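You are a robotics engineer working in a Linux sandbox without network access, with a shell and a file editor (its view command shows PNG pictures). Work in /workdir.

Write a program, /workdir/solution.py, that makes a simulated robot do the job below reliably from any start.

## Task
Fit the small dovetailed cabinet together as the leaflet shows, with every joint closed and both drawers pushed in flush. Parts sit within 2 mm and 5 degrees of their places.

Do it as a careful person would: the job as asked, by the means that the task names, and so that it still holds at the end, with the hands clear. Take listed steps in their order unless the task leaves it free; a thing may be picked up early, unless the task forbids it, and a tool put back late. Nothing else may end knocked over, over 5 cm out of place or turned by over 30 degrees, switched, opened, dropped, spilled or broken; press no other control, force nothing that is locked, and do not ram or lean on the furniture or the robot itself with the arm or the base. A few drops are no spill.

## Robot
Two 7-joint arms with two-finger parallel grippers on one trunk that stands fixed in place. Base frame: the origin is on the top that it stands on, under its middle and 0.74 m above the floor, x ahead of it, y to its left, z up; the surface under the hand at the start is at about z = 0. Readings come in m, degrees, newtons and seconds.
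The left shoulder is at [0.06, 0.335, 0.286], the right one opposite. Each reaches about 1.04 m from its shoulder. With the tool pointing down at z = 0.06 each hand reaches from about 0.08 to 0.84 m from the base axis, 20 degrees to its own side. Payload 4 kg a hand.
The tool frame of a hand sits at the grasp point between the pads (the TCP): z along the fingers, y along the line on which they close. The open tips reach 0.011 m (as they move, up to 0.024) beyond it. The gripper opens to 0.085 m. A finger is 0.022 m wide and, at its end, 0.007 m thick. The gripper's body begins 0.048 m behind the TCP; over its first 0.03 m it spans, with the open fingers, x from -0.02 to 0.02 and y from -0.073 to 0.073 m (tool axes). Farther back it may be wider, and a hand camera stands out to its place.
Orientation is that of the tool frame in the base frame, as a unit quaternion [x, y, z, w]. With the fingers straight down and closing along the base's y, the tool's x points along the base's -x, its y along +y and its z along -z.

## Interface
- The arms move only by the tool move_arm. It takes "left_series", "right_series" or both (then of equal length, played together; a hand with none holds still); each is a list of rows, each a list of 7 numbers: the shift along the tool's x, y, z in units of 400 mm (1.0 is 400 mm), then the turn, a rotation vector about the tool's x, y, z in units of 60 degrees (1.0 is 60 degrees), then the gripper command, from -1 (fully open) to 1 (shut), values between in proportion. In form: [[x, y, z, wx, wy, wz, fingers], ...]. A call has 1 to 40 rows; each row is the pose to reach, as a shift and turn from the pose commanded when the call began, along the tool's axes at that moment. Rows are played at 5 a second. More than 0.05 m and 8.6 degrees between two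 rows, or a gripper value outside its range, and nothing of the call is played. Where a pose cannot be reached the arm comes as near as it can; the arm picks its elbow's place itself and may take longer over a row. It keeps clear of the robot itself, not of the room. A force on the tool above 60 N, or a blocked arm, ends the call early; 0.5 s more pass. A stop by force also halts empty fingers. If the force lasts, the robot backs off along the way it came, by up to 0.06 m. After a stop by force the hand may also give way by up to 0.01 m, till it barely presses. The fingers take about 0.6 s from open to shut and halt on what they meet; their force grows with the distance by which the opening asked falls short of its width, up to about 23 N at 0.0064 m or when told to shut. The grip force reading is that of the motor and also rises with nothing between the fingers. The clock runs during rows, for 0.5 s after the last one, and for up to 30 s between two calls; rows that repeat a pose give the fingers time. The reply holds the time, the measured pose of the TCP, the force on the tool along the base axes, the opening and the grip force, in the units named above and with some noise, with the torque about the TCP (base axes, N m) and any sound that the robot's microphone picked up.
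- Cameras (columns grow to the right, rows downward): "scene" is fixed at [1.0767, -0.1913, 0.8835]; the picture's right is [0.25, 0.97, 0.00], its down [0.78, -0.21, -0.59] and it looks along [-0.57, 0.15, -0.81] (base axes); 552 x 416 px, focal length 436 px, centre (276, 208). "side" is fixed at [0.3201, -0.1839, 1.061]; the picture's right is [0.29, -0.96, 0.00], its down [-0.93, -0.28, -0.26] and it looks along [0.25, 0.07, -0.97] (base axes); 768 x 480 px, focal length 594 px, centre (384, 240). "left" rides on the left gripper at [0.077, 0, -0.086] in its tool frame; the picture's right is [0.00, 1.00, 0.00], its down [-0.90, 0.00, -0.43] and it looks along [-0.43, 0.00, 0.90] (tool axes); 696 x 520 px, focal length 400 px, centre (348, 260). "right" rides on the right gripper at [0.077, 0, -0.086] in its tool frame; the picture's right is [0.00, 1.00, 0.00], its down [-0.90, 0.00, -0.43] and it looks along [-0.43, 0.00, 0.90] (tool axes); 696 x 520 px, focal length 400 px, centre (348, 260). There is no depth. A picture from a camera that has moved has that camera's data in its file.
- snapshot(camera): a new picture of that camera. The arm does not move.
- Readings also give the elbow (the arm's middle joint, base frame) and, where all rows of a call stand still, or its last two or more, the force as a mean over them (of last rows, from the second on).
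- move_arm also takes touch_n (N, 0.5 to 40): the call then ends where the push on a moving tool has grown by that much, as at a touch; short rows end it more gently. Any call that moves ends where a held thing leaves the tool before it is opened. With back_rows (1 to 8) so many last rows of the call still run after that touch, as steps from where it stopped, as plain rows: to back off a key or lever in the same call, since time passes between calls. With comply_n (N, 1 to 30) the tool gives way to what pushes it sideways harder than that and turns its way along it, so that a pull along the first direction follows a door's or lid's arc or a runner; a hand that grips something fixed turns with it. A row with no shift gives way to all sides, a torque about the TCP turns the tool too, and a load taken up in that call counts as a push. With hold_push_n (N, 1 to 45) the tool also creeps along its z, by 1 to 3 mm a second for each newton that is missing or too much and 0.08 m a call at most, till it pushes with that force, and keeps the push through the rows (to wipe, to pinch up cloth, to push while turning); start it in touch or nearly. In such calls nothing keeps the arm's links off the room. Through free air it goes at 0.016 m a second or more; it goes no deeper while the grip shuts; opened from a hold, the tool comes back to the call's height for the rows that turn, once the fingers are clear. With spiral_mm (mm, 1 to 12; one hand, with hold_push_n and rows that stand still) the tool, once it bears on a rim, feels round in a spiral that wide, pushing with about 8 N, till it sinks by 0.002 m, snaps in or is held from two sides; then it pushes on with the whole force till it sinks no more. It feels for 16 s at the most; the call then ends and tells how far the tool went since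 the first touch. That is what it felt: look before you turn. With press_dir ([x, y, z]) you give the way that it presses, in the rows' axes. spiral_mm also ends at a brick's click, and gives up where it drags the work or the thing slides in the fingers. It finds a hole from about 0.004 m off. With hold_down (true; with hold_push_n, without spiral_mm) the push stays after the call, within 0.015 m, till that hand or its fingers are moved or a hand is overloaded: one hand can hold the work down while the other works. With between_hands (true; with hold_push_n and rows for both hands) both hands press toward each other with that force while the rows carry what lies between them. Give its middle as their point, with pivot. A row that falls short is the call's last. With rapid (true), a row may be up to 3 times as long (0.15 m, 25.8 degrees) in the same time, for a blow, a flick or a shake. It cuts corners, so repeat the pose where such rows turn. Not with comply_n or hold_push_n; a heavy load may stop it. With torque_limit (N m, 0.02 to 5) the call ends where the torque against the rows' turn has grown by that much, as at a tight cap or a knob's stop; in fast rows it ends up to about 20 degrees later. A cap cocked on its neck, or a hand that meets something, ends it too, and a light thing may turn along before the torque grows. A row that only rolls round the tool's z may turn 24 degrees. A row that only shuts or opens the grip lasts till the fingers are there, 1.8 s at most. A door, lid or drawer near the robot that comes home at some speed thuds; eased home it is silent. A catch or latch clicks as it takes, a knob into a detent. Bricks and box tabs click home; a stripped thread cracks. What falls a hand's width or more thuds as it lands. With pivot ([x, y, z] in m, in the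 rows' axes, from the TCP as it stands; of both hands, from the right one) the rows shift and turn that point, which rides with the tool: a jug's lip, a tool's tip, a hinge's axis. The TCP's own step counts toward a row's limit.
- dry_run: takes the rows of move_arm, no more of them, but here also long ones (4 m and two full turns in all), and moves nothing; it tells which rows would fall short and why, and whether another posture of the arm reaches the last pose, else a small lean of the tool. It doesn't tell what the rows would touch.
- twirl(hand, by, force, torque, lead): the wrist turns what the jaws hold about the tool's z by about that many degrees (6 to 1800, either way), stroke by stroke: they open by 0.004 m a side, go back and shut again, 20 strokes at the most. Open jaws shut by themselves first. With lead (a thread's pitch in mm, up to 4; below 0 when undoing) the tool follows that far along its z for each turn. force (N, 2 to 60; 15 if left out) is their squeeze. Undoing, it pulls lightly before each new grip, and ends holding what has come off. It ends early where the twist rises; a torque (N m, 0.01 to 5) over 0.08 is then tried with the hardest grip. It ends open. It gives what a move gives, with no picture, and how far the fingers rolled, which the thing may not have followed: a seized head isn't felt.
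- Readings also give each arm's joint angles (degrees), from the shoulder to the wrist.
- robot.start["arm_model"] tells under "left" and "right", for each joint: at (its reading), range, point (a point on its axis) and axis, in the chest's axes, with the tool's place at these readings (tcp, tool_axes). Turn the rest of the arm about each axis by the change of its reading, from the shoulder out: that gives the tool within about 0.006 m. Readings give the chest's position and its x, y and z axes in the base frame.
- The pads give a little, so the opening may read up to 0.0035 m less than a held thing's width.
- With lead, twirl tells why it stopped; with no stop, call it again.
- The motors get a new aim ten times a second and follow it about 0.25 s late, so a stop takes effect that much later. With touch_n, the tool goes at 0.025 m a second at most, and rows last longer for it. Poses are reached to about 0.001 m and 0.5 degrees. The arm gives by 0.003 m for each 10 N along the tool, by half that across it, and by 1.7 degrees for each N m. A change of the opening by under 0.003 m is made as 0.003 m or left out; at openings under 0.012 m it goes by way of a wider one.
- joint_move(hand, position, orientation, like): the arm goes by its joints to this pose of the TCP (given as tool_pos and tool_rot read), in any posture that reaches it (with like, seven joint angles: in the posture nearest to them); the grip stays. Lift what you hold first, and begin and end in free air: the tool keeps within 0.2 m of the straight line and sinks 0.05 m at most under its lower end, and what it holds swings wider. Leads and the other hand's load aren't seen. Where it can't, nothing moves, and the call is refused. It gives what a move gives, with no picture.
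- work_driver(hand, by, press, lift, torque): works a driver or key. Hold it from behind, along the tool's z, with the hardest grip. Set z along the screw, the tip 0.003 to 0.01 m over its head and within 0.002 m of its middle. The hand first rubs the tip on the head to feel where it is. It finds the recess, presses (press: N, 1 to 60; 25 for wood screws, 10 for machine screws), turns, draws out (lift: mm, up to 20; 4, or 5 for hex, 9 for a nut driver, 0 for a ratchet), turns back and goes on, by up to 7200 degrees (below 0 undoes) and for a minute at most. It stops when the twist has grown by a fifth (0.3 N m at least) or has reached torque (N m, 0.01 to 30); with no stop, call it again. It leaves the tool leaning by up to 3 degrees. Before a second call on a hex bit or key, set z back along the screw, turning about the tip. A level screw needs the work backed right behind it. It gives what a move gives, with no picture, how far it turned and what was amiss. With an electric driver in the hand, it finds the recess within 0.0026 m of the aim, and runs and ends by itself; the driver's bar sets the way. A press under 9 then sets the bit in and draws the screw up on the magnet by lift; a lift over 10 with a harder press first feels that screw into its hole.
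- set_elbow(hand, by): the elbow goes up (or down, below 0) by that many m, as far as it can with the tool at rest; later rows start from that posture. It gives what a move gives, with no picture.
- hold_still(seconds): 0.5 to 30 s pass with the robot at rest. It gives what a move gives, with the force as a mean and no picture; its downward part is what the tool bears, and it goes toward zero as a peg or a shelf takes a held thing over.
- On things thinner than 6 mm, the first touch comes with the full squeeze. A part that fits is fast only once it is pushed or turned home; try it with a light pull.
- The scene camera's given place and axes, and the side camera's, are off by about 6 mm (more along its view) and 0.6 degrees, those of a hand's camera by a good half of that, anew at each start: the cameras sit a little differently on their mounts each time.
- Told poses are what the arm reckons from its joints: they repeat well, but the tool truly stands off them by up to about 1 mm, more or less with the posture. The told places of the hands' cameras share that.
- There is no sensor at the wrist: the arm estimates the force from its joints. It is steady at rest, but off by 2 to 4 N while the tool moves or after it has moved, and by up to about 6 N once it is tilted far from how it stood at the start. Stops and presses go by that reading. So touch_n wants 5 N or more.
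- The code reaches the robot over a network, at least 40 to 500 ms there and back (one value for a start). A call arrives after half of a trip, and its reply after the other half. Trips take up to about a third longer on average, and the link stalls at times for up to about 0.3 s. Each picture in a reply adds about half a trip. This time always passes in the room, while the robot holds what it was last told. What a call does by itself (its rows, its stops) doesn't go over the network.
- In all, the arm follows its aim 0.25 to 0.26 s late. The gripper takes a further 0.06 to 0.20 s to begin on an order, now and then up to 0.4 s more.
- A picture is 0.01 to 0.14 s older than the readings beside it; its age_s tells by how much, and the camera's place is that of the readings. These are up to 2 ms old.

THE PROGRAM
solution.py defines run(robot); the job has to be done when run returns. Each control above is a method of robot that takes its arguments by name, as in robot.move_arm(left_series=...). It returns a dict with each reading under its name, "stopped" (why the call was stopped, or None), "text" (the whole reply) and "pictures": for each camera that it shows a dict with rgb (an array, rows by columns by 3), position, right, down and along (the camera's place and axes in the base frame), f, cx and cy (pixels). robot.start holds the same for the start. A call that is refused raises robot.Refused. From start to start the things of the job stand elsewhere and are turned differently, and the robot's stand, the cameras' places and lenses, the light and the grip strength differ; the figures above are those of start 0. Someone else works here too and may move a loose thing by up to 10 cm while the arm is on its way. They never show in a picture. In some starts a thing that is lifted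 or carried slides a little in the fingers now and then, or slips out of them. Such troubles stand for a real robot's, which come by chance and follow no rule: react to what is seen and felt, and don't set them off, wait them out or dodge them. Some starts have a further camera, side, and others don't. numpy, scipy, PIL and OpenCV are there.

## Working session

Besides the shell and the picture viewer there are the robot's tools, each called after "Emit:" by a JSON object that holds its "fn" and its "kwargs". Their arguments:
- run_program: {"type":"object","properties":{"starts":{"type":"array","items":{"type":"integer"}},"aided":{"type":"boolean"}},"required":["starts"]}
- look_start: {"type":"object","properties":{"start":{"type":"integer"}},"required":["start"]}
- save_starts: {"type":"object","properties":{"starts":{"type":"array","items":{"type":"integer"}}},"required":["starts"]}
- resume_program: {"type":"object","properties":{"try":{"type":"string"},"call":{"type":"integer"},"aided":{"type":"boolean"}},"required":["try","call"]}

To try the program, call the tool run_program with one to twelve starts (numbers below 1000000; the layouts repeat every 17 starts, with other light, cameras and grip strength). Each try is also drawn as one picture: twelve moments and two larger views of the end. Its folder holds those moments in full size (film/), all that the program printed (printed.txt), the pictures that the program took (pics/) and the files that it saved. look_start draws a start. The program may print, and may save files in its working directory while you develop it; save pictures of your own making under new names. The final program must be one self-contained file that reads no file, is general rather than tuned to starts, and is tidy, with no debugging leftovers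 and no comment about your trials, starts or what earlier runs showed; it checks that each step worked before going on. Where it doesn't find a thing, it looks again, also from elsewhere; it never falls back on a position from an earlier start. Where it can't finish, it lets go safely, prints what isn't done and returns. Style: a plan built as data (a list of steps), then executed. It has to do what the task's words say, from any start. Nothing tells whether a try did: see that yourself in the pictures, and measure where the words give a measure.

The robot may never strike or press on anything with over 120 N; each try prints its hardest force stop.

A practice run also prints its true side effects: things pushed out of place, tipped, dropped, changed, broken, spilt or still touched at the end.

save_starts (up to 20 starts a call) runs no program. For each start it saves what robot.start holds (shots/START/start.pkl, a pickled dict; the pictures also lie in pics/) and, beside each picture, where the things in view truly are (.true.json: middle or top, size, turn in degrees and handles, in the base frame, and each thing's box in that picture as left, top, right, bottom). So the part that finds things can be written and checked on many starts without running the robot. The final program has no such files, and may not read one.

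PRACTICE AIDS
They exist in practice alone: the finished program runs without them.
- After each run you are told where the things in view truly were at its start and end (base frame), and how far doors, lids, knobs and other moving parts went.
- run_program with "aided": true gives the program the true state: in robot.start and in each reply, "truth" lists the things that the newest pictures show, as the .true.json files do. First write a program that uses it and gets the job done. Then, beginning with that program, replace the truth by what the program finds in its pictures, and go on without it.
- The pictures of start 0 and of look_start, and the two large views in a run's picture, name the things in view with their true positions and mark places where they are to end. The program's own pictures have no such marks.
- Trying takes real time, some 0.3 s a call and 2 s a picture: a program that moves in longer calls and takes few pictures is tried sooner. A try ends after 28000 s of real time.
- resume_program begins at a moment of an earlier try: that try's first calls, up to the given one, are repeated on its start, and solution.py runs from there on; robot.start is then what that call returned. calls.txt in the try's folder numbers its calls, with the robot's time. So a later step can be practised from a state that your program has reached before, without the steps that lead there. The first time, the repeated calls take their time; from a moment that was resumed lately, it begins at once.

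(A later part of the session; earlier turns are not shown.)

```bash
cd /workdir && cat src/a_shapes.py src/b_vision.py
```

```text
"""Fit the dovetailed cabinet together with two arms and their hand cameras.

Lengths are in mm, angles in degrees, forces in N and poses are 4 x 4 matrices in the base frame.
The cabinet's own axes are x along its length, y toward its back and z up.
"""
import contextlib
import copy
import functools
import itertools
from collections import Counter, namedtuple

import cv2
import numpy as np
from numpy.linalg import inv, norm
from scipy.sparse.csgraph import dijkstra
from scipy.spatial import cKDTree
from scipy.spatial.transform import Rotation


class Trouble(Exception):
    """An action could not be done or did not have its effect."""


class Refusal(Trouble):
    """The robot would not begin a move."""


def first(candidates):
    """The first candidate that is something, or None."""
    return next(filter(None, candidates), None)


# ---------------------------------------------------------------------------------- poses

X, Y, Z = np.eye(3)


def frame(position, axes=np.eye(3)):
    result = np.zeros(np.broadcast_shapes(np.shape(position)[:-1], np.shape(axes)[:-2]) + (4, 4))
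    result[..., :3, :3], result[..., :3, 3], result[..., 3, 3] = axes, position, 1
    return result


def pose(x=0., y=0., z=0., rx=0., ry=0., rz=0.):
    return frame((x, y, z), Rotation.from_rotvec((rx, ry, rz), degrees=True).as_matrix())


def twist(motion):
    """The six numbers that pose() turns into this motion."""
    return np.r_[motion[:3, 3], Rotation.from_matrix(motion[:3, :3]).as_rotvec(degrees=True)]


def gap(one, other):
    """Distance and angle between two poses."""
    change = twist(inv(one) @ other)
    return norm(change[:3]), norm(change[3:])


def carry(motion, points):
    return points @ np.swapaxes(motion[..., :3, :3], -1, -2) + motion[..., None, :3, 3]


def unit(vectors):
    return vectors / np.maximum(norm(vectors, axis=-1, keepdims=True), 1e-9)


def spin(axis, angles):
    """Rotations about a coordinate axis by angles in radians."""
    i, j = (axis + 1) % 3, (axis + 2) % 3
    result = np.zeros(np.shape(angles) + (3, 3))
    result[..., axis, axis] = 1
    result[..., i, i] = result[..., j, j] = np.cos(angles)
    result[..., j, i], result[..., i, j] = np.sin(angles), -np.sin(angles)
    return result


def rigid(axes):
    return Rotation.from_matrix(axes).as_matrix()


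def heading_of(direction):
    return np.degrees(np.arctan2(direction[1], direction[0]))


HALF_TURNS = [pose(), pose(rz=180), pose(rx=180), pose(ry=180)]


# --------------------------------------------------------------------------------- shapes

TABLE, WALNUT, MAPLE, CHERRY, BLACK, OAK, PAPER, OTHER = range(8)


class Prism:
    """A convex solid through some outlines, each given with its level along one axis."""

    def __init__(self, sections, material, axis=2, rounded=False):
        count, bands = len(sections[0][1]), len(sections) - 1
        self.corners = np.vstack([np.insert(np.array(outline, float), axis, level, axis=1) for level, outline in sections])
        self.material, self.rounded, self.faces, self.edges = material, rounded, [], []
        for base, i in itertools.product(range(0, bands * count, count), range(count)):
            a, b = base + i, base + (i + 1) % count
            self.faces.append([a, b, b + count, a + count])
            self.edges += [(a, b, a, a - count if base else -2), (b, b + count, a, b)]
        self.edges += [(a + count, b + count, a, -1) for a, b, *_ in self.faces[-count:]]
        self.faces += [list(range(count)), list(range(-count, 0))]
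        a, b, c = self.corners[[face[:3] for face in self.faces]].transpose(1, 0, 2)
        normals = unit(np.cross(b - a, c - a))
        normals *= np.sign((normals * (a - self.corners.mean(0))).sum(1))[:, None]
        self.planes = np.c_[normals, (normals * a).sum(1)]

    def edge_samples(self, step):
        """For each sample its place, the stretch of edge that it stands for, and the normals on either side."""
        for number, (a, b, one, other) in enumerate(self.edges):
            start, whole = self.corners[a], self.corners[b] - self.corners[a]
            count = int(max(norm(whole) / step + 1, 0 if self.rounded else min(norm(whole), 4)))
            for share in (np.arange(count) + 0.5) / count:
                yield (start + share * whole, whole / count, self.planes[one, :3], self.planes[other, :3]), number

    def face_samples(self, step):
        for index, face in enumerate(self.faces):
            corners, normal = self.corners[face], self.planes[index, :3]
            axes = np.array([unit(corners[1] - corners[0]), np.cross(normal, unit(corners[1] - corners[0]))])
            others = np.delete(self.planes, index, axis=0)
            for offset in itertools.product(*(spaced(size - 2, step) for size in np.ptp(corners @ axes.T, axis=0))):
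                point = corners.mean(0) + offset @ axes
                if (others[:, :3] @ point < others[:, 3] - 0.1).all():
                    yield point, normal


def spaced(length, step):
    count = max(1, int(length / step) + 1)
    return (np.arange(count) - (count - 1) / 2) * step


def drawn_out(outline, levels, material, **options):
    return Prism([(level, outline) for level in levels], material, **options)


def block(xs, ys, zs, material):
    return drawn_out([(xs[0], ys[0]), (xs[1], ys[0]), (xs[1], ys[1]), (xs[0], ys[1])], zs, material)


def circle(u, v, radius):
    return [(u + radius * np.cos(a), v + radius * np.sin(a)) for a in np.radians(np.arange(15, 360, 30))]


def both(half):
    return -half, half


class Shape:
    """Prisms joined into one body, with sample points on its creases and on its faces."""

    def __init__(self, prisms, step=2., boxes=None):
        most = max(len(prism.planes) for prism in prisms)
        self.planes = np.array([np.resize(prism.planes, (most, 4)) for prism in prisms])
        self.boxes = np.array(boxes or [(prism.corners.min(0), prism.corners.max(0)) for prism in prisms])
        self.corners = np.vstack([prism.corners for prism in prisms])
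        self.low, self.high = self.boxes[:, 0].min(0), self.boxes[:, 1].max(0)
        self.materials = np.array([prism.material for prism in prisms])

        edges = [(sample, number * len(prisms) + index, prism.rounded)
                 for index, prism in enumerate(prisms) for sample, number in prism.edge_samples(step)]
        samples, line, rounded = (np.array(values) for values in zip(*edges))
        point, stretch, one, other = samples.transpose(1, 0, 2)
        along = unit(stretch)
        ring = np.array([self.material_at(point + 0.1 * (np.cos(a) * one + np.sin(a) * np.cross(along, one)))
                         for a in np.radians(np.arange(22.5, 360, 45))])
        air = (ring < 0).sum(0)
        flat = (air == 4) & ((ring == ring.max(0)).sum(0) == 4) & ~rounded
        keep = (air > 0) & (air < 8) & ~flat
        self.edge, self.stretch, self.line, self.rounded = point[keep], stretch[keep], line[keep], rounded[keep]
        self.flanks = np.stack([one, other], axis=1)[keep]

        faces = [(sample, prism.material) for prism in prisms for sample in prism.face_samples(2 * step)]
        point, normal = np.array([sample for sample, _ in faces]).transpose(1, 0, 2)
        keep = self.material_at(point + 0.01 * normal) < 0
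        self.face, self.facing = point[keep], normal[keep]
        self.material = np.array([material for _, material in faces])[keep]

    def material_at(self, points):
        inside = (np.einsum('spi,ni->nsp', self.planes[..., :3], points) < self.planes[..., 3]).all(2)
        return np.where(inside, self.materials, -1).max(1)

    def hides(self, points, eye):
        """Which points the body hides from an eye, all in its own frame."""
        rays, centre = eye - points, (self.low + self.high) / 2
        share = (((centre - points) * rays).sum(1) / (rays * rays).sum(1)).clip(0, 1)
        near = norm(points + share[:, None] * rays - centre, axis=1) < norm(self.high - centre)
        normals, offsets = self.planes[..., :3], self.planes[..., 3] - 0.05
        heights = offsets - np.einsum('spi,ni->nsp', normals, points[near])
        slopes = normals @ eye - offsets + heights + 1e-9
        enter = np.where(slopes < 0, heights / slopes, 0).max(2).clip(0, None)
        leave = np.where(slopes > 0, heights / slopes, 1).min(2).clip(None, 1)
        near[near] = (leave - enter > 1e-4).any(1)
        return near


class Wires:
    """Bare edges that show from wherever the x axis points."""

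    def __init__(self, lines, count=10):
        self.line = np.repeat(np.arange(len(lines)), count)
        self.stretch = (lines[self.line, 1] - lines[self.line, 0]) / count
        self.edge = lines[self.line, 0] + self.stretch * (np.arange(len(self.line))[:, None] % count + 0.5)
        self.rounded, self.flanks = self.line < 0, np.tile(X, (len(self.line), 2, 1))
        self.low, self.high = self.edge.min(0), self.edge.max(0)

    @staticmethod
    def hides(points, eye):
        return np.zeros(len(points), bool)


def fingers():
    """The sharp edges of the fully open fingers in the tool frame: those of the metal's side, and two of the pad."""
    lines = np.array([[(11, y, -25), (11, y, 6)] for y in (44.14, 49.16)] + [[(11, 44.8, z), (11, 48.5, z)] for z in (-27, 7)]
                     + [[(-11, 42.6, -25), (-11, 42.6, 2)], [(-6, 42.6, 10.48), (8, 42.6, 10.48)]])
    return np.vstack([lines, lines * (1, -1, 1)])


def board(groove_floor):
    """Bottom or top: a walnut board with two tails at each end and a groove that stops short of the back."""
    prisms = [block(both(4.55), (19.55, 30), both(5), WALNUT), block(both(4.55), (-30, 19.55), groove_floor, WALNUT)]
    for sx in both(1):
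        prisms.append(block((sx * 4.55, sx * 59.6), both(30), both(5), WALNUT))
        for sy in both(1):
            tail = np.array([(59.6, 6.05), (70, 4.25), (70, 25.75), (59.6, 24.05)]) * (sx, sy)
            prisms.append(drawn_out(tail, both(5), WALNUT))
    return prisms


def holes(y, top):
    return [drawn_out(circle(x, y, 3.5), (top - 1, top + 0.02), OTHER) for x in both(22)]


def side():
    prisms = [block(both(5), (-30, 19.45), both(19.9), MAPLE), block(both(5), (24.1, 30), both(19.9), MAPLE),
              block((-0.9, 5), (19.45, 24.1), both(19.9), MAPLE)]
    for heights in ((19.9, 29.65), (-29.65, -19.9)):
        prisms.append(drawn_out([(-5, -5.45), (5, -3.8), (5, 3.8), (-5, 5.45)], heights, MAPLE))
        prisms += [drawn_out([(-5, s * 24.6), (5, s * 26.1), (5, s * 30), (-5, s * 30)], heights, MAPLE) for s in both(1)]
    return prisms


def drawer():
    prisms = [block(both(27.55), (-18, -12.15), both(19.5), CHERRY), block(both(23.55), (26.3, 30), both(19.5), MAPLE),
              block(both(23.55), (-12.15, 26.3), (-19.5, -18), MAPLE), block(both(23.55), (-12.15, 26.3), (-18, -15.5), OTHER),
              drawn_out(circle(0, 0, 6.1), (-30.4, -25), OTHER, axis=1, rounded=True),
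              drawn_out(circle(0, 0, 2.3), (-25, -18), OTHER, axis=1, rounded=True)]
    for s in both(1):
        wall = [(s * 27.25, -12.15), (s * 27.25, 29), (s * 26.25, 30), (s * 23.55, 30), (s * 23.55, -12.15)]
        prisms.append(drawn_out(wall, both(19.5), MAPLE))
    return prisms


def handle():
    def section(radius):
        centres = [(3, 11.5), (-3, 11.5), (-3, 7.5), (3, 7.5)]
        return [(y + radius * np.cos(a), z + radius * np.sin(a)) for quarter, (y, z) in enumerate(centres)
                for a in np.radians(90 * quarter + np.array([0, 30, 60, 90]))]

    ends = [(-36, 0.3), (-35.6, 1.5), (-34.5, 2.6), (-33, 3)]
    prisms = [Prism([(x, section(radius)) for x, radius in ends + [(-x, radius) for x, radius in ends[::-1]]],
                    BLACK, axis=0, rounded=True)]
    for x in both(22):
        prisms += [Prism([(-7.3, circle(x, 0, 5.55)), (4.5, circle(x, 0, 4.5))], BLACK, rounded=True),
                   drawn_out(circle(x, 0, 2.9), (-14.5, -7.3), MAPLE, rounded=True)]
    return prisms


def jig():
    stops = [block((s * 71.3, s * 84.6), both(18.2), (9, 15), MAPLE) for s in both(1)]
    return stops + [block(both(100.5), both(60.5), (0, 9), OAK), block(both(42.3), (31.3, 44.6), (9, 15), MAPLE)]


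def leaflet():
    return [drawn_out([(-96.5, 0), (-94.5, 0), (59, 265), (57, 265)], both(210), PAPER, axis=0)]


SHAPES = {
    'fingers': Wires(fingers()),
    'jig': Shape(jig()),
    'wide rack': Shape([block(both(80), both(42), (0, 18), OAK)]),
    'long rack': Shape([block(both(80), (-64, 20), (0, 18), OAK)] + holes(-44, 18)),
    'leaflet': Shape(leaflet(), step=6., boxes=[[(-210, -97 + 0.58 * z, 0), (210, 97, z + 15)] for z in range(0, 265, 15)]),
    'wall': Shape([block(both(2000), (0, 500), both(2000), OTHER)], step=2000.),
    'bottom': Shape(board((-5, 1.65))),
    'side': Shape(side()),
    'back panel': Shape([block(both(63.5), both(1.9), both(19.85), CHERRY)]),
    'divider': Shape([block(both(3.85), both(24.3), both(22.8), CHERRY)]),
    'top': Shape(board((-1.65, 5)) + holes(0, 5)),
    'handle': Shape(handle()),
    'drawer': Shape(drawer()),
}


Mouth = namedtuple('Mouth', 'frame size beside contrast')
Mouth.__doc__ = """Where a groove comes out of a face: a frame with z outward, the half size of a patch there,
where wood lies beside it, and by how much the two differ at least."""

MOUTHS = {
    'top': [Mouth(pose(y=-30, z=-3.2, rx=90), (2.5, 0.4), ((-10, 0), (10, 0)), 0.2)],
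    'side': [Mouth(pose(ry=turn) @ pose(s * 3, 21.6, 19.9), (0.9, 1), ((-s * 5.5, 0), (0, -6)), 0.4) for s, turn in ((-1, 0), (1, 180))],
}


class Thing:
    """Something on the table. Its rest is a pose in which it lies level, wherever that is, or None if it lies askew.

    It may stand in a fixture. A fitted part has a home in the cabinet, and the jig as its fixture unless it is crooked.
    A doubtful thing may have been moved, a lost one has been, and of one that is not oriented it is not known yet
    which way its groove runs.
    """

    def __init__(self, kind, at, rest=np.eye(4)):
        self.kind, self.shape, self.pose, self.rest = kind, SHAPES[kind], at, rest
        self.fixture = self.home = self.origin = None
        self.doubtful, self.lost, self.oriented = False, False, kind not in MOUTHS

    def lose(self):
        self.doubtful, self.lost, self.oriented = True, True, self.kind not in MOUTHS
        self.rest = self.fixture = self.home = None

    @property
    def centre(self):
        return self.pose[:3, 3]

    def surrounds(self, point):
        local = carry(inv(self.pose), point)
        return ((local > self.shape.boxes[:, 0].min(0) - 3) & (local < self.shape.boxes[:, 1].max(0) + 3)).all()

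    @contextlib.contextmanager
    def moved_to(self, at):
        """Think of the thing as lying somewhere else for a while."""
        real, self.pose = self.pose, at
        try:
            yield
        finally:
            self.pose = real

    def hides(self, points, eye):
        local = carry(inv(self.pose), np.vstack([points, eye]))
        return self.shape.hides(local[:-1], local[-1])
< truncated lines 344-517 >
...(-reach - 1, reach + 1.01, 0.5)
        profile = 0
        for aside in range(-2, 3):
            spots = (pixels + aside * normals[:, ::-1] * (1, -1))[:, None] + steps[:, None] * normals[:, None]
            profile = profile + cv2.remap(self.light, spots.astype(np.float32), None, cv2.INTER_CUBIC) / 5
        shade = 255 * profile.clip(0, None) ** (1 / 2.2)
        slope, strength = (norm(values[:, 2:] - values[:, :-2], axis=2) for values in (profile, shade))
        steps, rows = steps[1:-1], np.arange(len(pixels))
        peak = np.pad((slope[:, 1:-1] >= slope[:, :-2]) & (slope[:, 1:-1] > slope[:, 2:]), ((0, 0), (1, 1)))
        merit = peak * np.sqrt(strength) * np.exp(-(steps / reach) ** 2)
        best = merit.argmax(1).clip(1, len(steps) - 2)
        before, at, after = (slope[rows, best + k] for k in (-1, 0, 1))
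        offset = steps[best] + 0.25 * (before - after) / np.minimum(before - 2 * at + after, -1e-9)
        found = merit.max(1) > 0
        return offset * found, strength[rows, best] * found


def crowded(pixels, normals):
    """Which samples have a different edge so close beside them that the two blur together."""
    pairs = cKDTree(pixels).query_pairs(4., output_type='ndarray').T
    result = np.zeros(len(pixels), bool)
    for one, other in (pairs, pairs[::-1]):
        across = abs(((pixels[other] - pixels[one]) * normals[one]).sum(1))
        result[one[(across > 0.3) & (across < 3.2) & (abs((normals[one] * normals[other]).sum(1)) > 0.7)]] = True
    return result


def fit(views, groups, scenery, reaches=(8, 5, 3, 2, 2)):
    """Move the groups till the things' edges lie on the edges in the views."""
    things = list(dict.fromkeys(thing for group in groups for thing in group.things))
    blockers = list(dict.fromkeys(things + list(scenery)))
    spreads = [value for group in groups for value in group.spread]
    prior, total = 1 / np.square(spreads), np.zeros(len(spreads))
    for count, reach in enumerate(reaches):
        if count % 2 == 0:
            sight = {(view, thing): view.edges_in_sight(thing, blockers) for view in views for thing in things}
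        parts = [part for view in views for part in edge_equations(view, things, sight, groups, reach)]
        if not parts:
            return
        slopes, offsets, trust = (np.concatenate(values) for values in zip(*parts))
        change = np.zeros(len(total))
        for softness in np.linspace(reach, max(reach / 5, 0.35), 8):
            weighted = slopes.T * trust / (1 + ((offsets - slopes @ change) / softness) ** 2)
            change = np.linalg.solve(weighted @ slopes + np.diag(prior), weighted @ offsets - prior * total)
        total += change
        for index, group in enumerate(groups):
            motion = group.frame @ pose(*change[6 * index:6 * index + 6]) @ inv(group.frame)
            for thing in group.things:
                thing.pose = motion @ thing.pose


def edge_equations(view, things, sight, groups, reach):
    """How each unknown moves each edge sample along its normal, how far it should move, and its weight."""
    shown = [thing for thing in things if len(sight[view, thing])]
    if not shown:
        return
    owner = np.repeat(np.arange(len(shown)), [len(sight[view, thing]) for thing in shown])
    points, pixels, normals, weights = (np.concatenate(values) for values in
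                                        zip(*(view.outline(thing, sight[view, thing]) for thing in shown)))
    offsets, strength = view.nearest_edges(pixels, normals, reach)
    local = view.project(points)[1]
    pull = np.c_[normals, -(normals * local[:, :2]).sum(1) / local[:, 2]] * view.focal / local[:, 2:]
    columns = []
    for group in groups:
        member = np.array([thing in group.things for thing in shown])[owner, None]
        push = member * (pull @ view.pose[:3, :3].T @ group.frame[:3, :3])
        columns += [push, np.radians(np.cross(carry(inv(group.frame), points), push))]
    trust = 12 * weights * ((strength - 3) / 12).clip(0, 1) * np.where(crowded(pixels, normals), 0.1, 1)
    yield np.hstack(columns), offsets, trust


def placings(places):
    """Poses from rows of x, y, z, two tilts and a heading."""
    angles = np.radians(places[..., 3:])
    return frame(places[..., :3], spin(2, angles[..., 2]) @ spin(0, angles[..., 0]) @ spin(1, angles[..., 1]))


class Pattern:
    """The colours that some things show from above, in a level frame at their most telling patch."""

    def __init__(self, *things):
        points, normals, materials = (np.concatenate(values) for values in zip(*(
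            (carry(thing.pose, thing.shape.face), thing.shape.facing @ thing.pose[:3, :3].T, thing.shape.material)
            for thing in things)))
        up = (normals[:, 2] > 0.45) & (materials != OTHER)
        for thing in things:
            up[up] = ~thing.hides(points[up], 5000 * Z)
        points, normals, materials = points[up], normals[up], materials[up]
        self.key = next(material for material in (PAPER, WALNUT, CHERRY, BLACK, MAPLE) if material in materials)
        patch, slope = points[materials == self.key], unit(normals[materials == self.key].mean(0))
        anchor = patch[norm(patch - patch.mean(0), axis=1).argmin()]
        self.height, self.size = anchor[2], np.sqrt(np.linalg.eigvalsh(np.cov(patch.T)).clip(1, None))[1:]
        random, count = np.random.default_rng(0), int(50 + self.size[0])
        around = patch[random.integers(len(patch), size=5000)] + random.normal(0, 4 + self.size[0] / 8, (5000, 3))
        around -= np.outer((around - anchor) @ slope, slope)
        self.border = around[cKDTree(patch).query(around)[0] > 5 + self.size[0] / 15][:count] - anchor
        self.patches = [(material, random.permutation(points[materials == material])[:count] - anchor)
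                        for material in set(materials.tolist())]
        self.things, self.offset = things, frame(-anchor)

    def match(self, views, places):
        """How well the pictures have the pattern at each place, from 0 to 1."""
        poses, score = placings(places), 1
        for material, points in self.patches + [(None, self.border)]:
            points, agreed, shown = carry(poses, points), 0, 0
            for view in views:
                pixels = view.project(points)[0]
                alike = view.pick(view.likeness[self.key if material is None else material], pixels)
                free = view.pick(view.free, pixels)
                agreed, shown = agreed + free * (1 - alike if material is None else alike), shown + free
            share = np.where(shown, agreed / np.maximum(shown, 1), 0.03).sum(1) / np.where(shown, 1, 0.2).sum(1)
            score = score * share ** (1 if material in (None, self.key) else 0.5)
        return score

    def seeds(self, view, scenery, pitch, lift):
        """Points so far over the pattern's height where the picture has its telling colour."""
        rays = view.rays(*np.nonzero((view.likeness[self.key] > 0.35) & view.free)[::-1])
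        rays = rays[rays[:, 2] < -0.28]
        points = view.pose[:3, 3] + rays * ((self.height + lift - view.pose[2, 3]) / rays[:, 2:])
        points = points[np.unique(np.round(points[:, :2] / pitch), axis=0, return_index=True)[1]]
        return points[view.sees(points, scenery) & (norm(points, axis=1) < 1150)]

    def guesses(self, views, scenery, askew=False, count=5):
        """The things as they would stand at the best few distinct places: flat on the table, or else askew."""
        random, pitch = np.random.default_rng(0), max(2.5, self.size[0] / 4)
        seeds = np.vstack([self.seeds(view, scenery, pitch, lift) for view in views for lift in range(0, 1 + 72 * askew, 6)])
        for view in views if askew else ():
            seeds = seeds[view.pick(view.likeness[self.key] * view.free, view.project(seeds)[0]) > 0.2]
            seeds = seeds[view.sees(seeds - 3 * Z, scenery)]
        seeds = random.permutation(seeds)[:2000]
        headings = np.arange(0, 360, 15) + random.uniform(0, 15, (len(seeds), 1))
        places = np.c_[np.repeat(seeds, 24, axis=0), random.normal(0, 16 * askew, (headings.size, 2)), headings.ravel()]
        scores, scatter = self.match(views, places), (pitch, pitch, pitch * askew, 8 * askew, 8 * askew, 7)
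        for _ in range(count):
            if scores.max(initial=0) < 0.05:
                return
            best = places[scores.argmax()]
            scores[(norm((places - best)[:, :3], axis=1) < 3 * pitch + self.size[1] / 2)
                   & (np.cos(np.radians(places[:, 5] - best[5])) > 0.8)] = 0
            for scale in np.repeat((1.5, 1, 0.6, 0.35, 0.2), 1 + askew):
                tries = best + scale * random.normal(0, scatter, (200, 6))
                best = tries[self.match(views, tries).argsort()[-8:]].mean(0)
            yield [Thing(thing.kind, placings(best) @ self.offset @ thing.pose, None if askew else thing.pose) for thing in self.things]


def edge_evidence(views, things, scenery):
    """How many of the things' edges the pictures confirm, and how many are in sight."""
    blockers, confirmed, shown = list(dict.fromkeys(things + scenery)), 0, 0.5
    for view, thing in itertools.product(views, things):
        if len(index := view.edges_in_sight(thing, blockers)):
            _, pixels, normals, weights = view.outline(thing, index)
            offsets, strength = view.nearest_edges(pixels, normals, 2)
            confirmed += weights @ (((strength - 3) / 6).clip(0, 1) * np.exp(-(offsets / 1.2) ** 2))
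            shown += weights.sum()
    return confirmed, shown


def edge_grade(views, things, scenery):
    return np.divide(*edge_evidence(views, things, scenery))


def hunt(views, thing, poses, spread, scenery, count=8, pivot=None):
    """Put the thing at the one of many poses that the views confirm best once it is fitted; returns that grade.

    Of poses that look alike, the one nearest to where the thing was wins.
    """
    def remoteness(at):
        return 0.004 * norm(carry(at, landmarks) - was, axis=-1).mean(-1)

    landmarks = np.array([thing.shape.low, thing.shape.high, thing.shape.low * (1, -1, 1)])
    was = carry(thing.pose, landmarks)
    scores = np.concatenate([sum(view.rough_match(thing.shape, batch) for view in views)
                             for batch in np.array_split(poses, len(poses) // 1000 + 1)]) - remoteness(poses)
    corners, found = carry(poses, landmarks), []
    for _ in range(count):
        best = scores.argmax()
        scores[abs(corners - corners[best]).max((1, 2)) < 3] = -np.inf
        thing.pose = poses[best]
        fit(views, [Group([thing], frame(thing.centre) if pivot is None else pivot, spread)], scenery)
        found.append((edge_grade(views, [thing], scenery), thing.pose))
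    grade, thing.pose = max(found, key=lambda entry: entry[0] - remoteness(entry[1]))
    return grade


def tilt_to_fit(views, thing, grade, scenery):
    """Let a thing lie askew if the views confirm that clearly better than its grade so far; returns the grade then."""
    level = thing.pose
    fit(views, [Group([thing], frame(thing.centre), (4, 4, 3, 8, 8, 5))], scenery, (8, 5, 3, 2, 2))
    if (askew := edge_grade(views, [thing], scenery)) > grade + 0.1:
        thing.rest = None
        return askew
    thing.pose = level
    return grade


def mouth_contrast(view, at, mouth, scenery):
    """How clearly there is a groove's mouth at this pose, where 1 or more is sure; None if that place does not show."""
    patch, colours = np.array(list(itertools.product((-1, 0, 1), repeat=2))) * mouth.size, []
    if unit(view.pose[:3, 3] - at[:3, 3]) @ at[:3, 2] < 0.45:
        return None
    for middle in ((0, 0), *mouth.beside):
        points = carry(at, np.insert(patch + middle, 2, 0, axis=1))
        if not view.sees(points + 0.3 * at[:3, 2], scenery).all():
            return None
        pixels = view.project(points)[0][None].astype(np.float32)
        colours.append(np.log(cv2.remap(view.light, pixels, None, cv2.INTER_LINEAR).mean((0, 1)) ** (1 / 2.2) + 0.01))
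    return abs(np.array(colours[1:]) - colours[0]).max(1).min() / mouth.contrast


def colour_grade(views, things, scenery):
    """How well the things' upward faces have their colours, material by material, and how much around them is table."""
    blockers, own, around = list(dict.fromkeys(things + scenery)), [], []
    ring = things[0].centre * (1, 1, 0) + np.insert(circle(0, 0, norm(things[0].shape.high) + 15), 2, 0, axis=1)
    for view in views:
        alike = view.likeness.transpose(1, 2, 0)
        around += list(view.pick(alike, view.project(ring[view.sees(ring, blockers)])[0])[:, [TABLE, OAK]].max(1))
        for thing in things:
            up = (thing.shape.facing @ thing.pose[2, :3] > 0.45) & (thing.shape.material != OTHER)
            up[up] = view.sees(carry(thing.pose, thing.shape.face[up]), blockers)
            pixels, materials = view.project(carry(thing.pose, thing.shape.face[up]))[0], thing.shape.material[up]
            own += zip(materials, view.pick(alike, pixels)[np.arange(len(pixels)), materials])
    materials, likeness = np.reshape(own, (-1, 2)).T
    counts, sums = (np.bincount(materials.astype(int), weights, OTHER) for weights in (None, likeness))
    return (np.exp(np.average(np.log((sums + 1) / (counts + 2)), weights=counts.clip(1e-6, 40))),
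            (sum(around) + 0.5) / (len(around) + 1))


Find = namedtuple('Find', 'support grade things')
Find.__doc__ = """Things as pictures seem to show them: by how many more edges speak for it than against, and by what share."""


def finds(patterns, views, scenery, askew=False, spread=(8, 8, 4, .5, .5, 5)):
    """Each way in which one of the patterns might be in the views."""
    def judged(things):
        (confirmed, shown), (own, around) = edge_evidence(views, things, scenery), colour_grade(views, things, scenery)
        confirmed *= min(1, own / 0.7) * min(1, around / 0.4) * (things[0].overlap(scenery) < 0.35)
        return Find(confirmed - 0.4 * shown, confirmed / shown, [copy.copy(thing) for thing in things])

    shakes = placings(np.random.default_rng(0).normal(0, (2.5, 2.5, 2.5, 5, 5, 5), (2000, 6)))
    for pattern in patterns:
        for things in pattern.guesses(views, scenery, askew):
            if askew:
                hunt(views, things[0], things[0].pose @ shakes, (3, 3, 3, 5, 5, 5), scenery, count=2)
                yield judged(things)
            elif not any(other.surrounds(things[0].centre) for other in scenery):
                for reaches in ((4, 3, 2), (14, 10, 6, 3, 2)):
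                    fit(views, [Group(things, frame(things[0].centre), spread)], scenery, reaches)
                    yield judged(things)


def best_of(candidates, least=0.6):
    """The things of the best supported find that has at least this grade, or None."""
    best = max((find for find in candidates if find.grade > least), key=lambda find: find.support, default=None)
    return best and best.things
```

```bash
cd /workdir && sed -n 340,361p src/a_shapes.py; sed -n 1,160p src/b_vision.py
```

```text
    def hides(self, points, eye):
        local = carry(inv(self.pose), np.vstack([points, eye]))
        return self.shape.hides(local[:-1], local[-1])

    def overlap(self, others):
        """The share of its surface that would lie inside other things or under the table."""
        points = carry(self.levelled(), self.shape.face - 1.5 * self.shape.facing)[::3]
        inside = points[:, 2] < -1
        for other in others:
            inside |= other.shape.material_at(carry(inv(other.pose), points)) >= 0
        return inside.mean()

    def levelled(self):
        """Its pose without any error in height and tilt."""
        if self.rest is None:
            return self.pose
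        axes = (self.pose @ inv(self.rest))[:3, :3]
        heading = np.degrees(np.arctan2(axes[1, 0] - axes[0, 1], axes[0, 0] + axes[1, 1]))
        return frame((*self.centre[:2], self.rest[2, 3]), (pose(rz=heading) @ self.rest)[:3, :3])


# --------------------------------------------------------------------------------- vision

CAMERA = pose(76.9, 0, -86.3, ry=-25.5) @ pose(rz=90)

# Upward faces against the table: mean and spread of log(red / green), log(blue / green) and log(green).
COLOURS = {
    TABLE: ((0, 0, 0), (.03, .04, .25)),
    WALNUT: ((.115, .095, -.42), (.04, .05, .18)),
    MAPLE: ((-.10, .08, .38), (.04, .04, .14)),
    CHERRY: ((.18, .02, -.17), (.045, .05, .16)),
    BLACK: ((-.08, .19, -.77), (.06, .08, .28)),
    OAK: ((-.04, .05, -.13), (.025, .03, .22)),
    PAPER: ((-.18, .24, .40), (.04, .04, .18)),
}

Group = namedtuple('Group', 'things frame spread')
Group.__doc__ = """Things that may be off together, and by how much along and about the axes of a frame."""


class Lens:
    """What a hand camera's told data leave out: how it sits on its mount, and the colour that it gives the table."""

    def __init__(self):
        self.origin, self.mount, self.sightings, self.table_colour = np.zeros(3), np.eye(4), [], None

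    def learn(self, view):
        """Tell the mount from where a picture has the fully open fingers, till a few pictures have told it."""
        seen, shifts = Thing('fingers', view.hand), frame(np.mgrid[-16:17, -14:15, -16:17].reshape(3, -1).T[::2])
        if len(self.sightings) < 5 and hunt([view], seen, view.hand @ shifts, (5, 5, 5, 3, 3, 3), [], count=3) > 0.7:
            self.sightings.append(twist(inv(CAMERA) @ inv(seen.pose) @ view.pose))
            self.mount = pose(*np.median(self.sightings, axis=0))


class View:
    """A picture from a hand camera, and for each pixel the range up to which the robot is not in the way."""

    def __init__(self, picture, lens):
        axes = rigid(np.array([picture[name] for name in ('right', 'down', 'along')]).T)
        self.told, self.lens = frame(1000 * np.array(picture['position']) - lens.origin, axes), lens
        self.hand = self.told @ inv(CAMERA)
        self.focal, self.middle = picture['f'], np.array([picture['cx'], picture['cy']]) - 0.5
        self.rgb = np.asarray(picture['rgb'], np.float32) / 255
        self.light = cv2.GaussianBlur(self.rgb ** 2.2, (0, 0), 0.6)
        self.range = np.zeros(self.rgb.shape[:2], np.float32)
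        self.range[5:-5, 5:-5] = np.inf

    @property
    def pose(self):
        return self.told @ self.lens.mount

    def free(self):
        return self.range == np.inf

    def likeness(self):
        """For each material a picture of how well each pixel has its colour, from 0 to 1."""
        red, green, blue = np.log(cv2.GaussianBlur(self.rgb, (0, 0), 0.7) + 0.015).transpose(2, 0, 1)
        colour = np.dstack([red - green, blue - green, green])
        if self.lens.table_colour is None:
            shown, table = colour[self.free][::7], np.array([0.25, -0.32, -0.72])
            for width in (2, 2, 1.5, 1, 1):
                weights = np.exp(-np.square((shown - table) / (width * np.array([.06, .06, .5]))).sum(1))
                table = np.average(shown, axis=0, weights=weights + 1e-12)
            self.lens.table_colour = table
        colour -= self.lens.table_colour
        alike = np.float32([np.exp(-np.square((colour - mean) / spread).sum(2) / 8) for mean, spread in COLOURS.values()])
        alike[PAPER] = cv2.morphologyEx(alike[PAPER], cv2.MORPH_CLOSE, np.ones((41, 41), np.uint8))
        return alike

    def project(self, points):
        local = (points - self.pose[:3, 3]) @ self.pose[:3, :3]
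        return local[..., :2] / np.maximum(local[..., 2:], 1) * self.focal + self.middle, local

    def rays(self, columns, rows):
        return unit(np.c_[(np.c_[columns, rows] - self.middle) / self.focal, np.ones(len(rows))]) @ self.pose[:3, :3].T

    def ranges(self, spheres):
        """For each pixel about how far away it meets one of the spheres."""
        centres, radii = spheres[:, :3] - self.pose[:3, 3], spheres[:, 3] * 1.1 + 1.5
        centres, radii = centres[outside := norm(centres, axis=1) > radii], radii[outside]
        height, width = self.range.shape
        rows, columns = np.mgrid[1:height + 1:3, 1:width + 1:3]
        along = self.rays(columns.ravel(), rows.ravel()) @ centres.T
        ranges = np.where(along > np.sqrt(np.square(centres).sum(1) - radii ** 2), along - radii, np.inf).min(1)
        return ranges.reshape(rows.shape).repeat(3, 0).repeat(3, 1)[:height, :width]

    def mask(self, own, window, others):
        """Mask out the camera's own arm but for a window in it, and what lies behind the rest of the robot."""
        covered = np.uint8(self.ranges(own) < np.inf)
        cv2.fillConvexPoly(covered, self.project(window)[0].round().astype(np.int32), 0)
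        self.range = np.where(covered, 0, np.minimum(self.range, self.ranges(others)))

    @staticmethod
    def pick(image, pixels):
        columns, rows = np.moveaxis((pixels + 0.5).astype(int), -1, 0)
        return image[rows.clip(0, image.shape[0] - 1), columns.clip(0, image.shape[1] - 1)]

    def sees(self, points, things):
        pixels, local = self.project(points)
        seen = (self.pick(self.range, pixels) > norm(local, axis=1)) & (points[:, 2] > -3)
        for thing in things:
            seen[seen] = ~thing.hides(points[seen], self.pose[:3, 3])
        return seen

    def share_of(self, material, points, things):
        """How well the points have a material's colour, or 0 if hardly any of them show."""
        seen = self.sees(points, things)
        return self.pick(self.likeness[material], self.project(points[seen])[0]).mean() if seen.mean() > 0.4 else 0

    def edges_in_sight(self, thing, things):
        """Indices of the thing's edge samples that show; of round parts only the outline does."""
        shape = thing.shape
        rays = unit((inv(thing.pose) @ self.pose)[:3, 3] - shape.edge)
        facing = np.einsum('nfi,ni->nf', shape.flanks, rays)
        index = np.flatnonzero((~shape.rounded | (facing.prod(1) < 0)) & (abs((rays * unit(shape.stretch)).sum(1)) < 0.97))
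        return index[self.sees(carry(thing.pose, shape.edge[index]), things)]

    def outline(self, thing, index):
        """Edge samples in the base frame and in the picture, their normals there, and their weights.

        A long edge counts for no more than a short one, since it is off as a whole if it is off at all.
        """
        points, line = carry(thing.pose, thing.shape.edge[index]), thing.shape.line[index]
        pixels = self.project(points)[0]
        stretch = self.project(points + thing.shape.stretch[index] @ thing.pose[:3, :3].T)[0] - pixels
        lengths = norm(stretch, axis=1)
        return points, pixels, unit(stretch)[:, ::-1] * (1, -1), lengths / np.bincount(line, lengths)[line].clip(20, None)

    def ridges(self):
        """For eight directions a picture of how near each pixel is to a clear edge with that normal, from 0 to 1."""
        shade = cv2.GaussianBlur(255 * self.rgb, (0, 0), 1)
        across, down, result = cv2.Sobel(shade, -1, 1, 0) / 8, cv2.Sobel(shade, -1, 0, 1) / 8, []
        for angle in np.arange(8) * np.pi / 8:
            normal, along = (norm(across * np.cos(a) + down * np.sin(a), axis=2) for a in (angle, angle + np.pi / 2))
            clear = ((normal - 1.5 * along - 2) / 5).clip(0, 1).astype(np.float32)
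            result.append(cv2.GaussianBlur(cv2.dilate(clear, np.ones((5, 5))), (0, 0), 2.5))
        return np.array(result)

    def rough_match(self, shape, poses):
        """For many poses of a shape at once, roughly what share of its edges the picture has."""
        index = np.random.default_rng(0).permutation(len(shape.edge))
        index = index[np.bincount(shape.line)[shape.line[index]] * np.linspace(0, 1, len(index)) < 3]
        edge, stretch, flanks = shape.edge[index], shape.stretch[index], shape.flanks[index]
        eyes = (inv(poses) @ self.pose)[:, :3, 3]
        facing = np.einsum('nfi,pi->pnf', flanks, eyes) > (flanks * edge[:, None]).sum(2)
        (pixels, local), (ends, _) = (self.project(carry(poses, points)) for points in (edge, edge + stretch))
        seen = np.where(shape.rounded[index], facing.sum(2) == 1, facing.any(2)) & (self.pick(self.range, pixels) > abs(local[..., 2]))
        turn = np.round(np.arctan2(*np.moveaxis((ends - pixels) * (-1, 1), -1, 0)) * 8 / np.pi).astype(int) % 8
        columns, rows = np.moveaxis((pixels + 0.5).astype(int).clip(0, np.array(self.range.shape[::-1]) - 1), -1, 0)
        return (seen * self.ridges[turn, rows, columns]).sum(1) / (seen.sum(1) + 0.05 * len(index))

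    def nearest_edges(self, pixels, normals, reach):
        """For each sample: how far along its normal the likeliest edge lies, and its strength."""
        steps = np.arange(-reach - 1, reach + 1.01, 0.5)
        profile = 0
        for aside in range(-2, 3):
            spots = (pixels + aside * normals[:, ::-1] * (1, -1))[:, None] + steps[:, None] * normals[:, None]
            profile = profile + cv2.remap(self.light, spots.astype(np.float32), None, cv2.INTER_CUBIC) / 5
```

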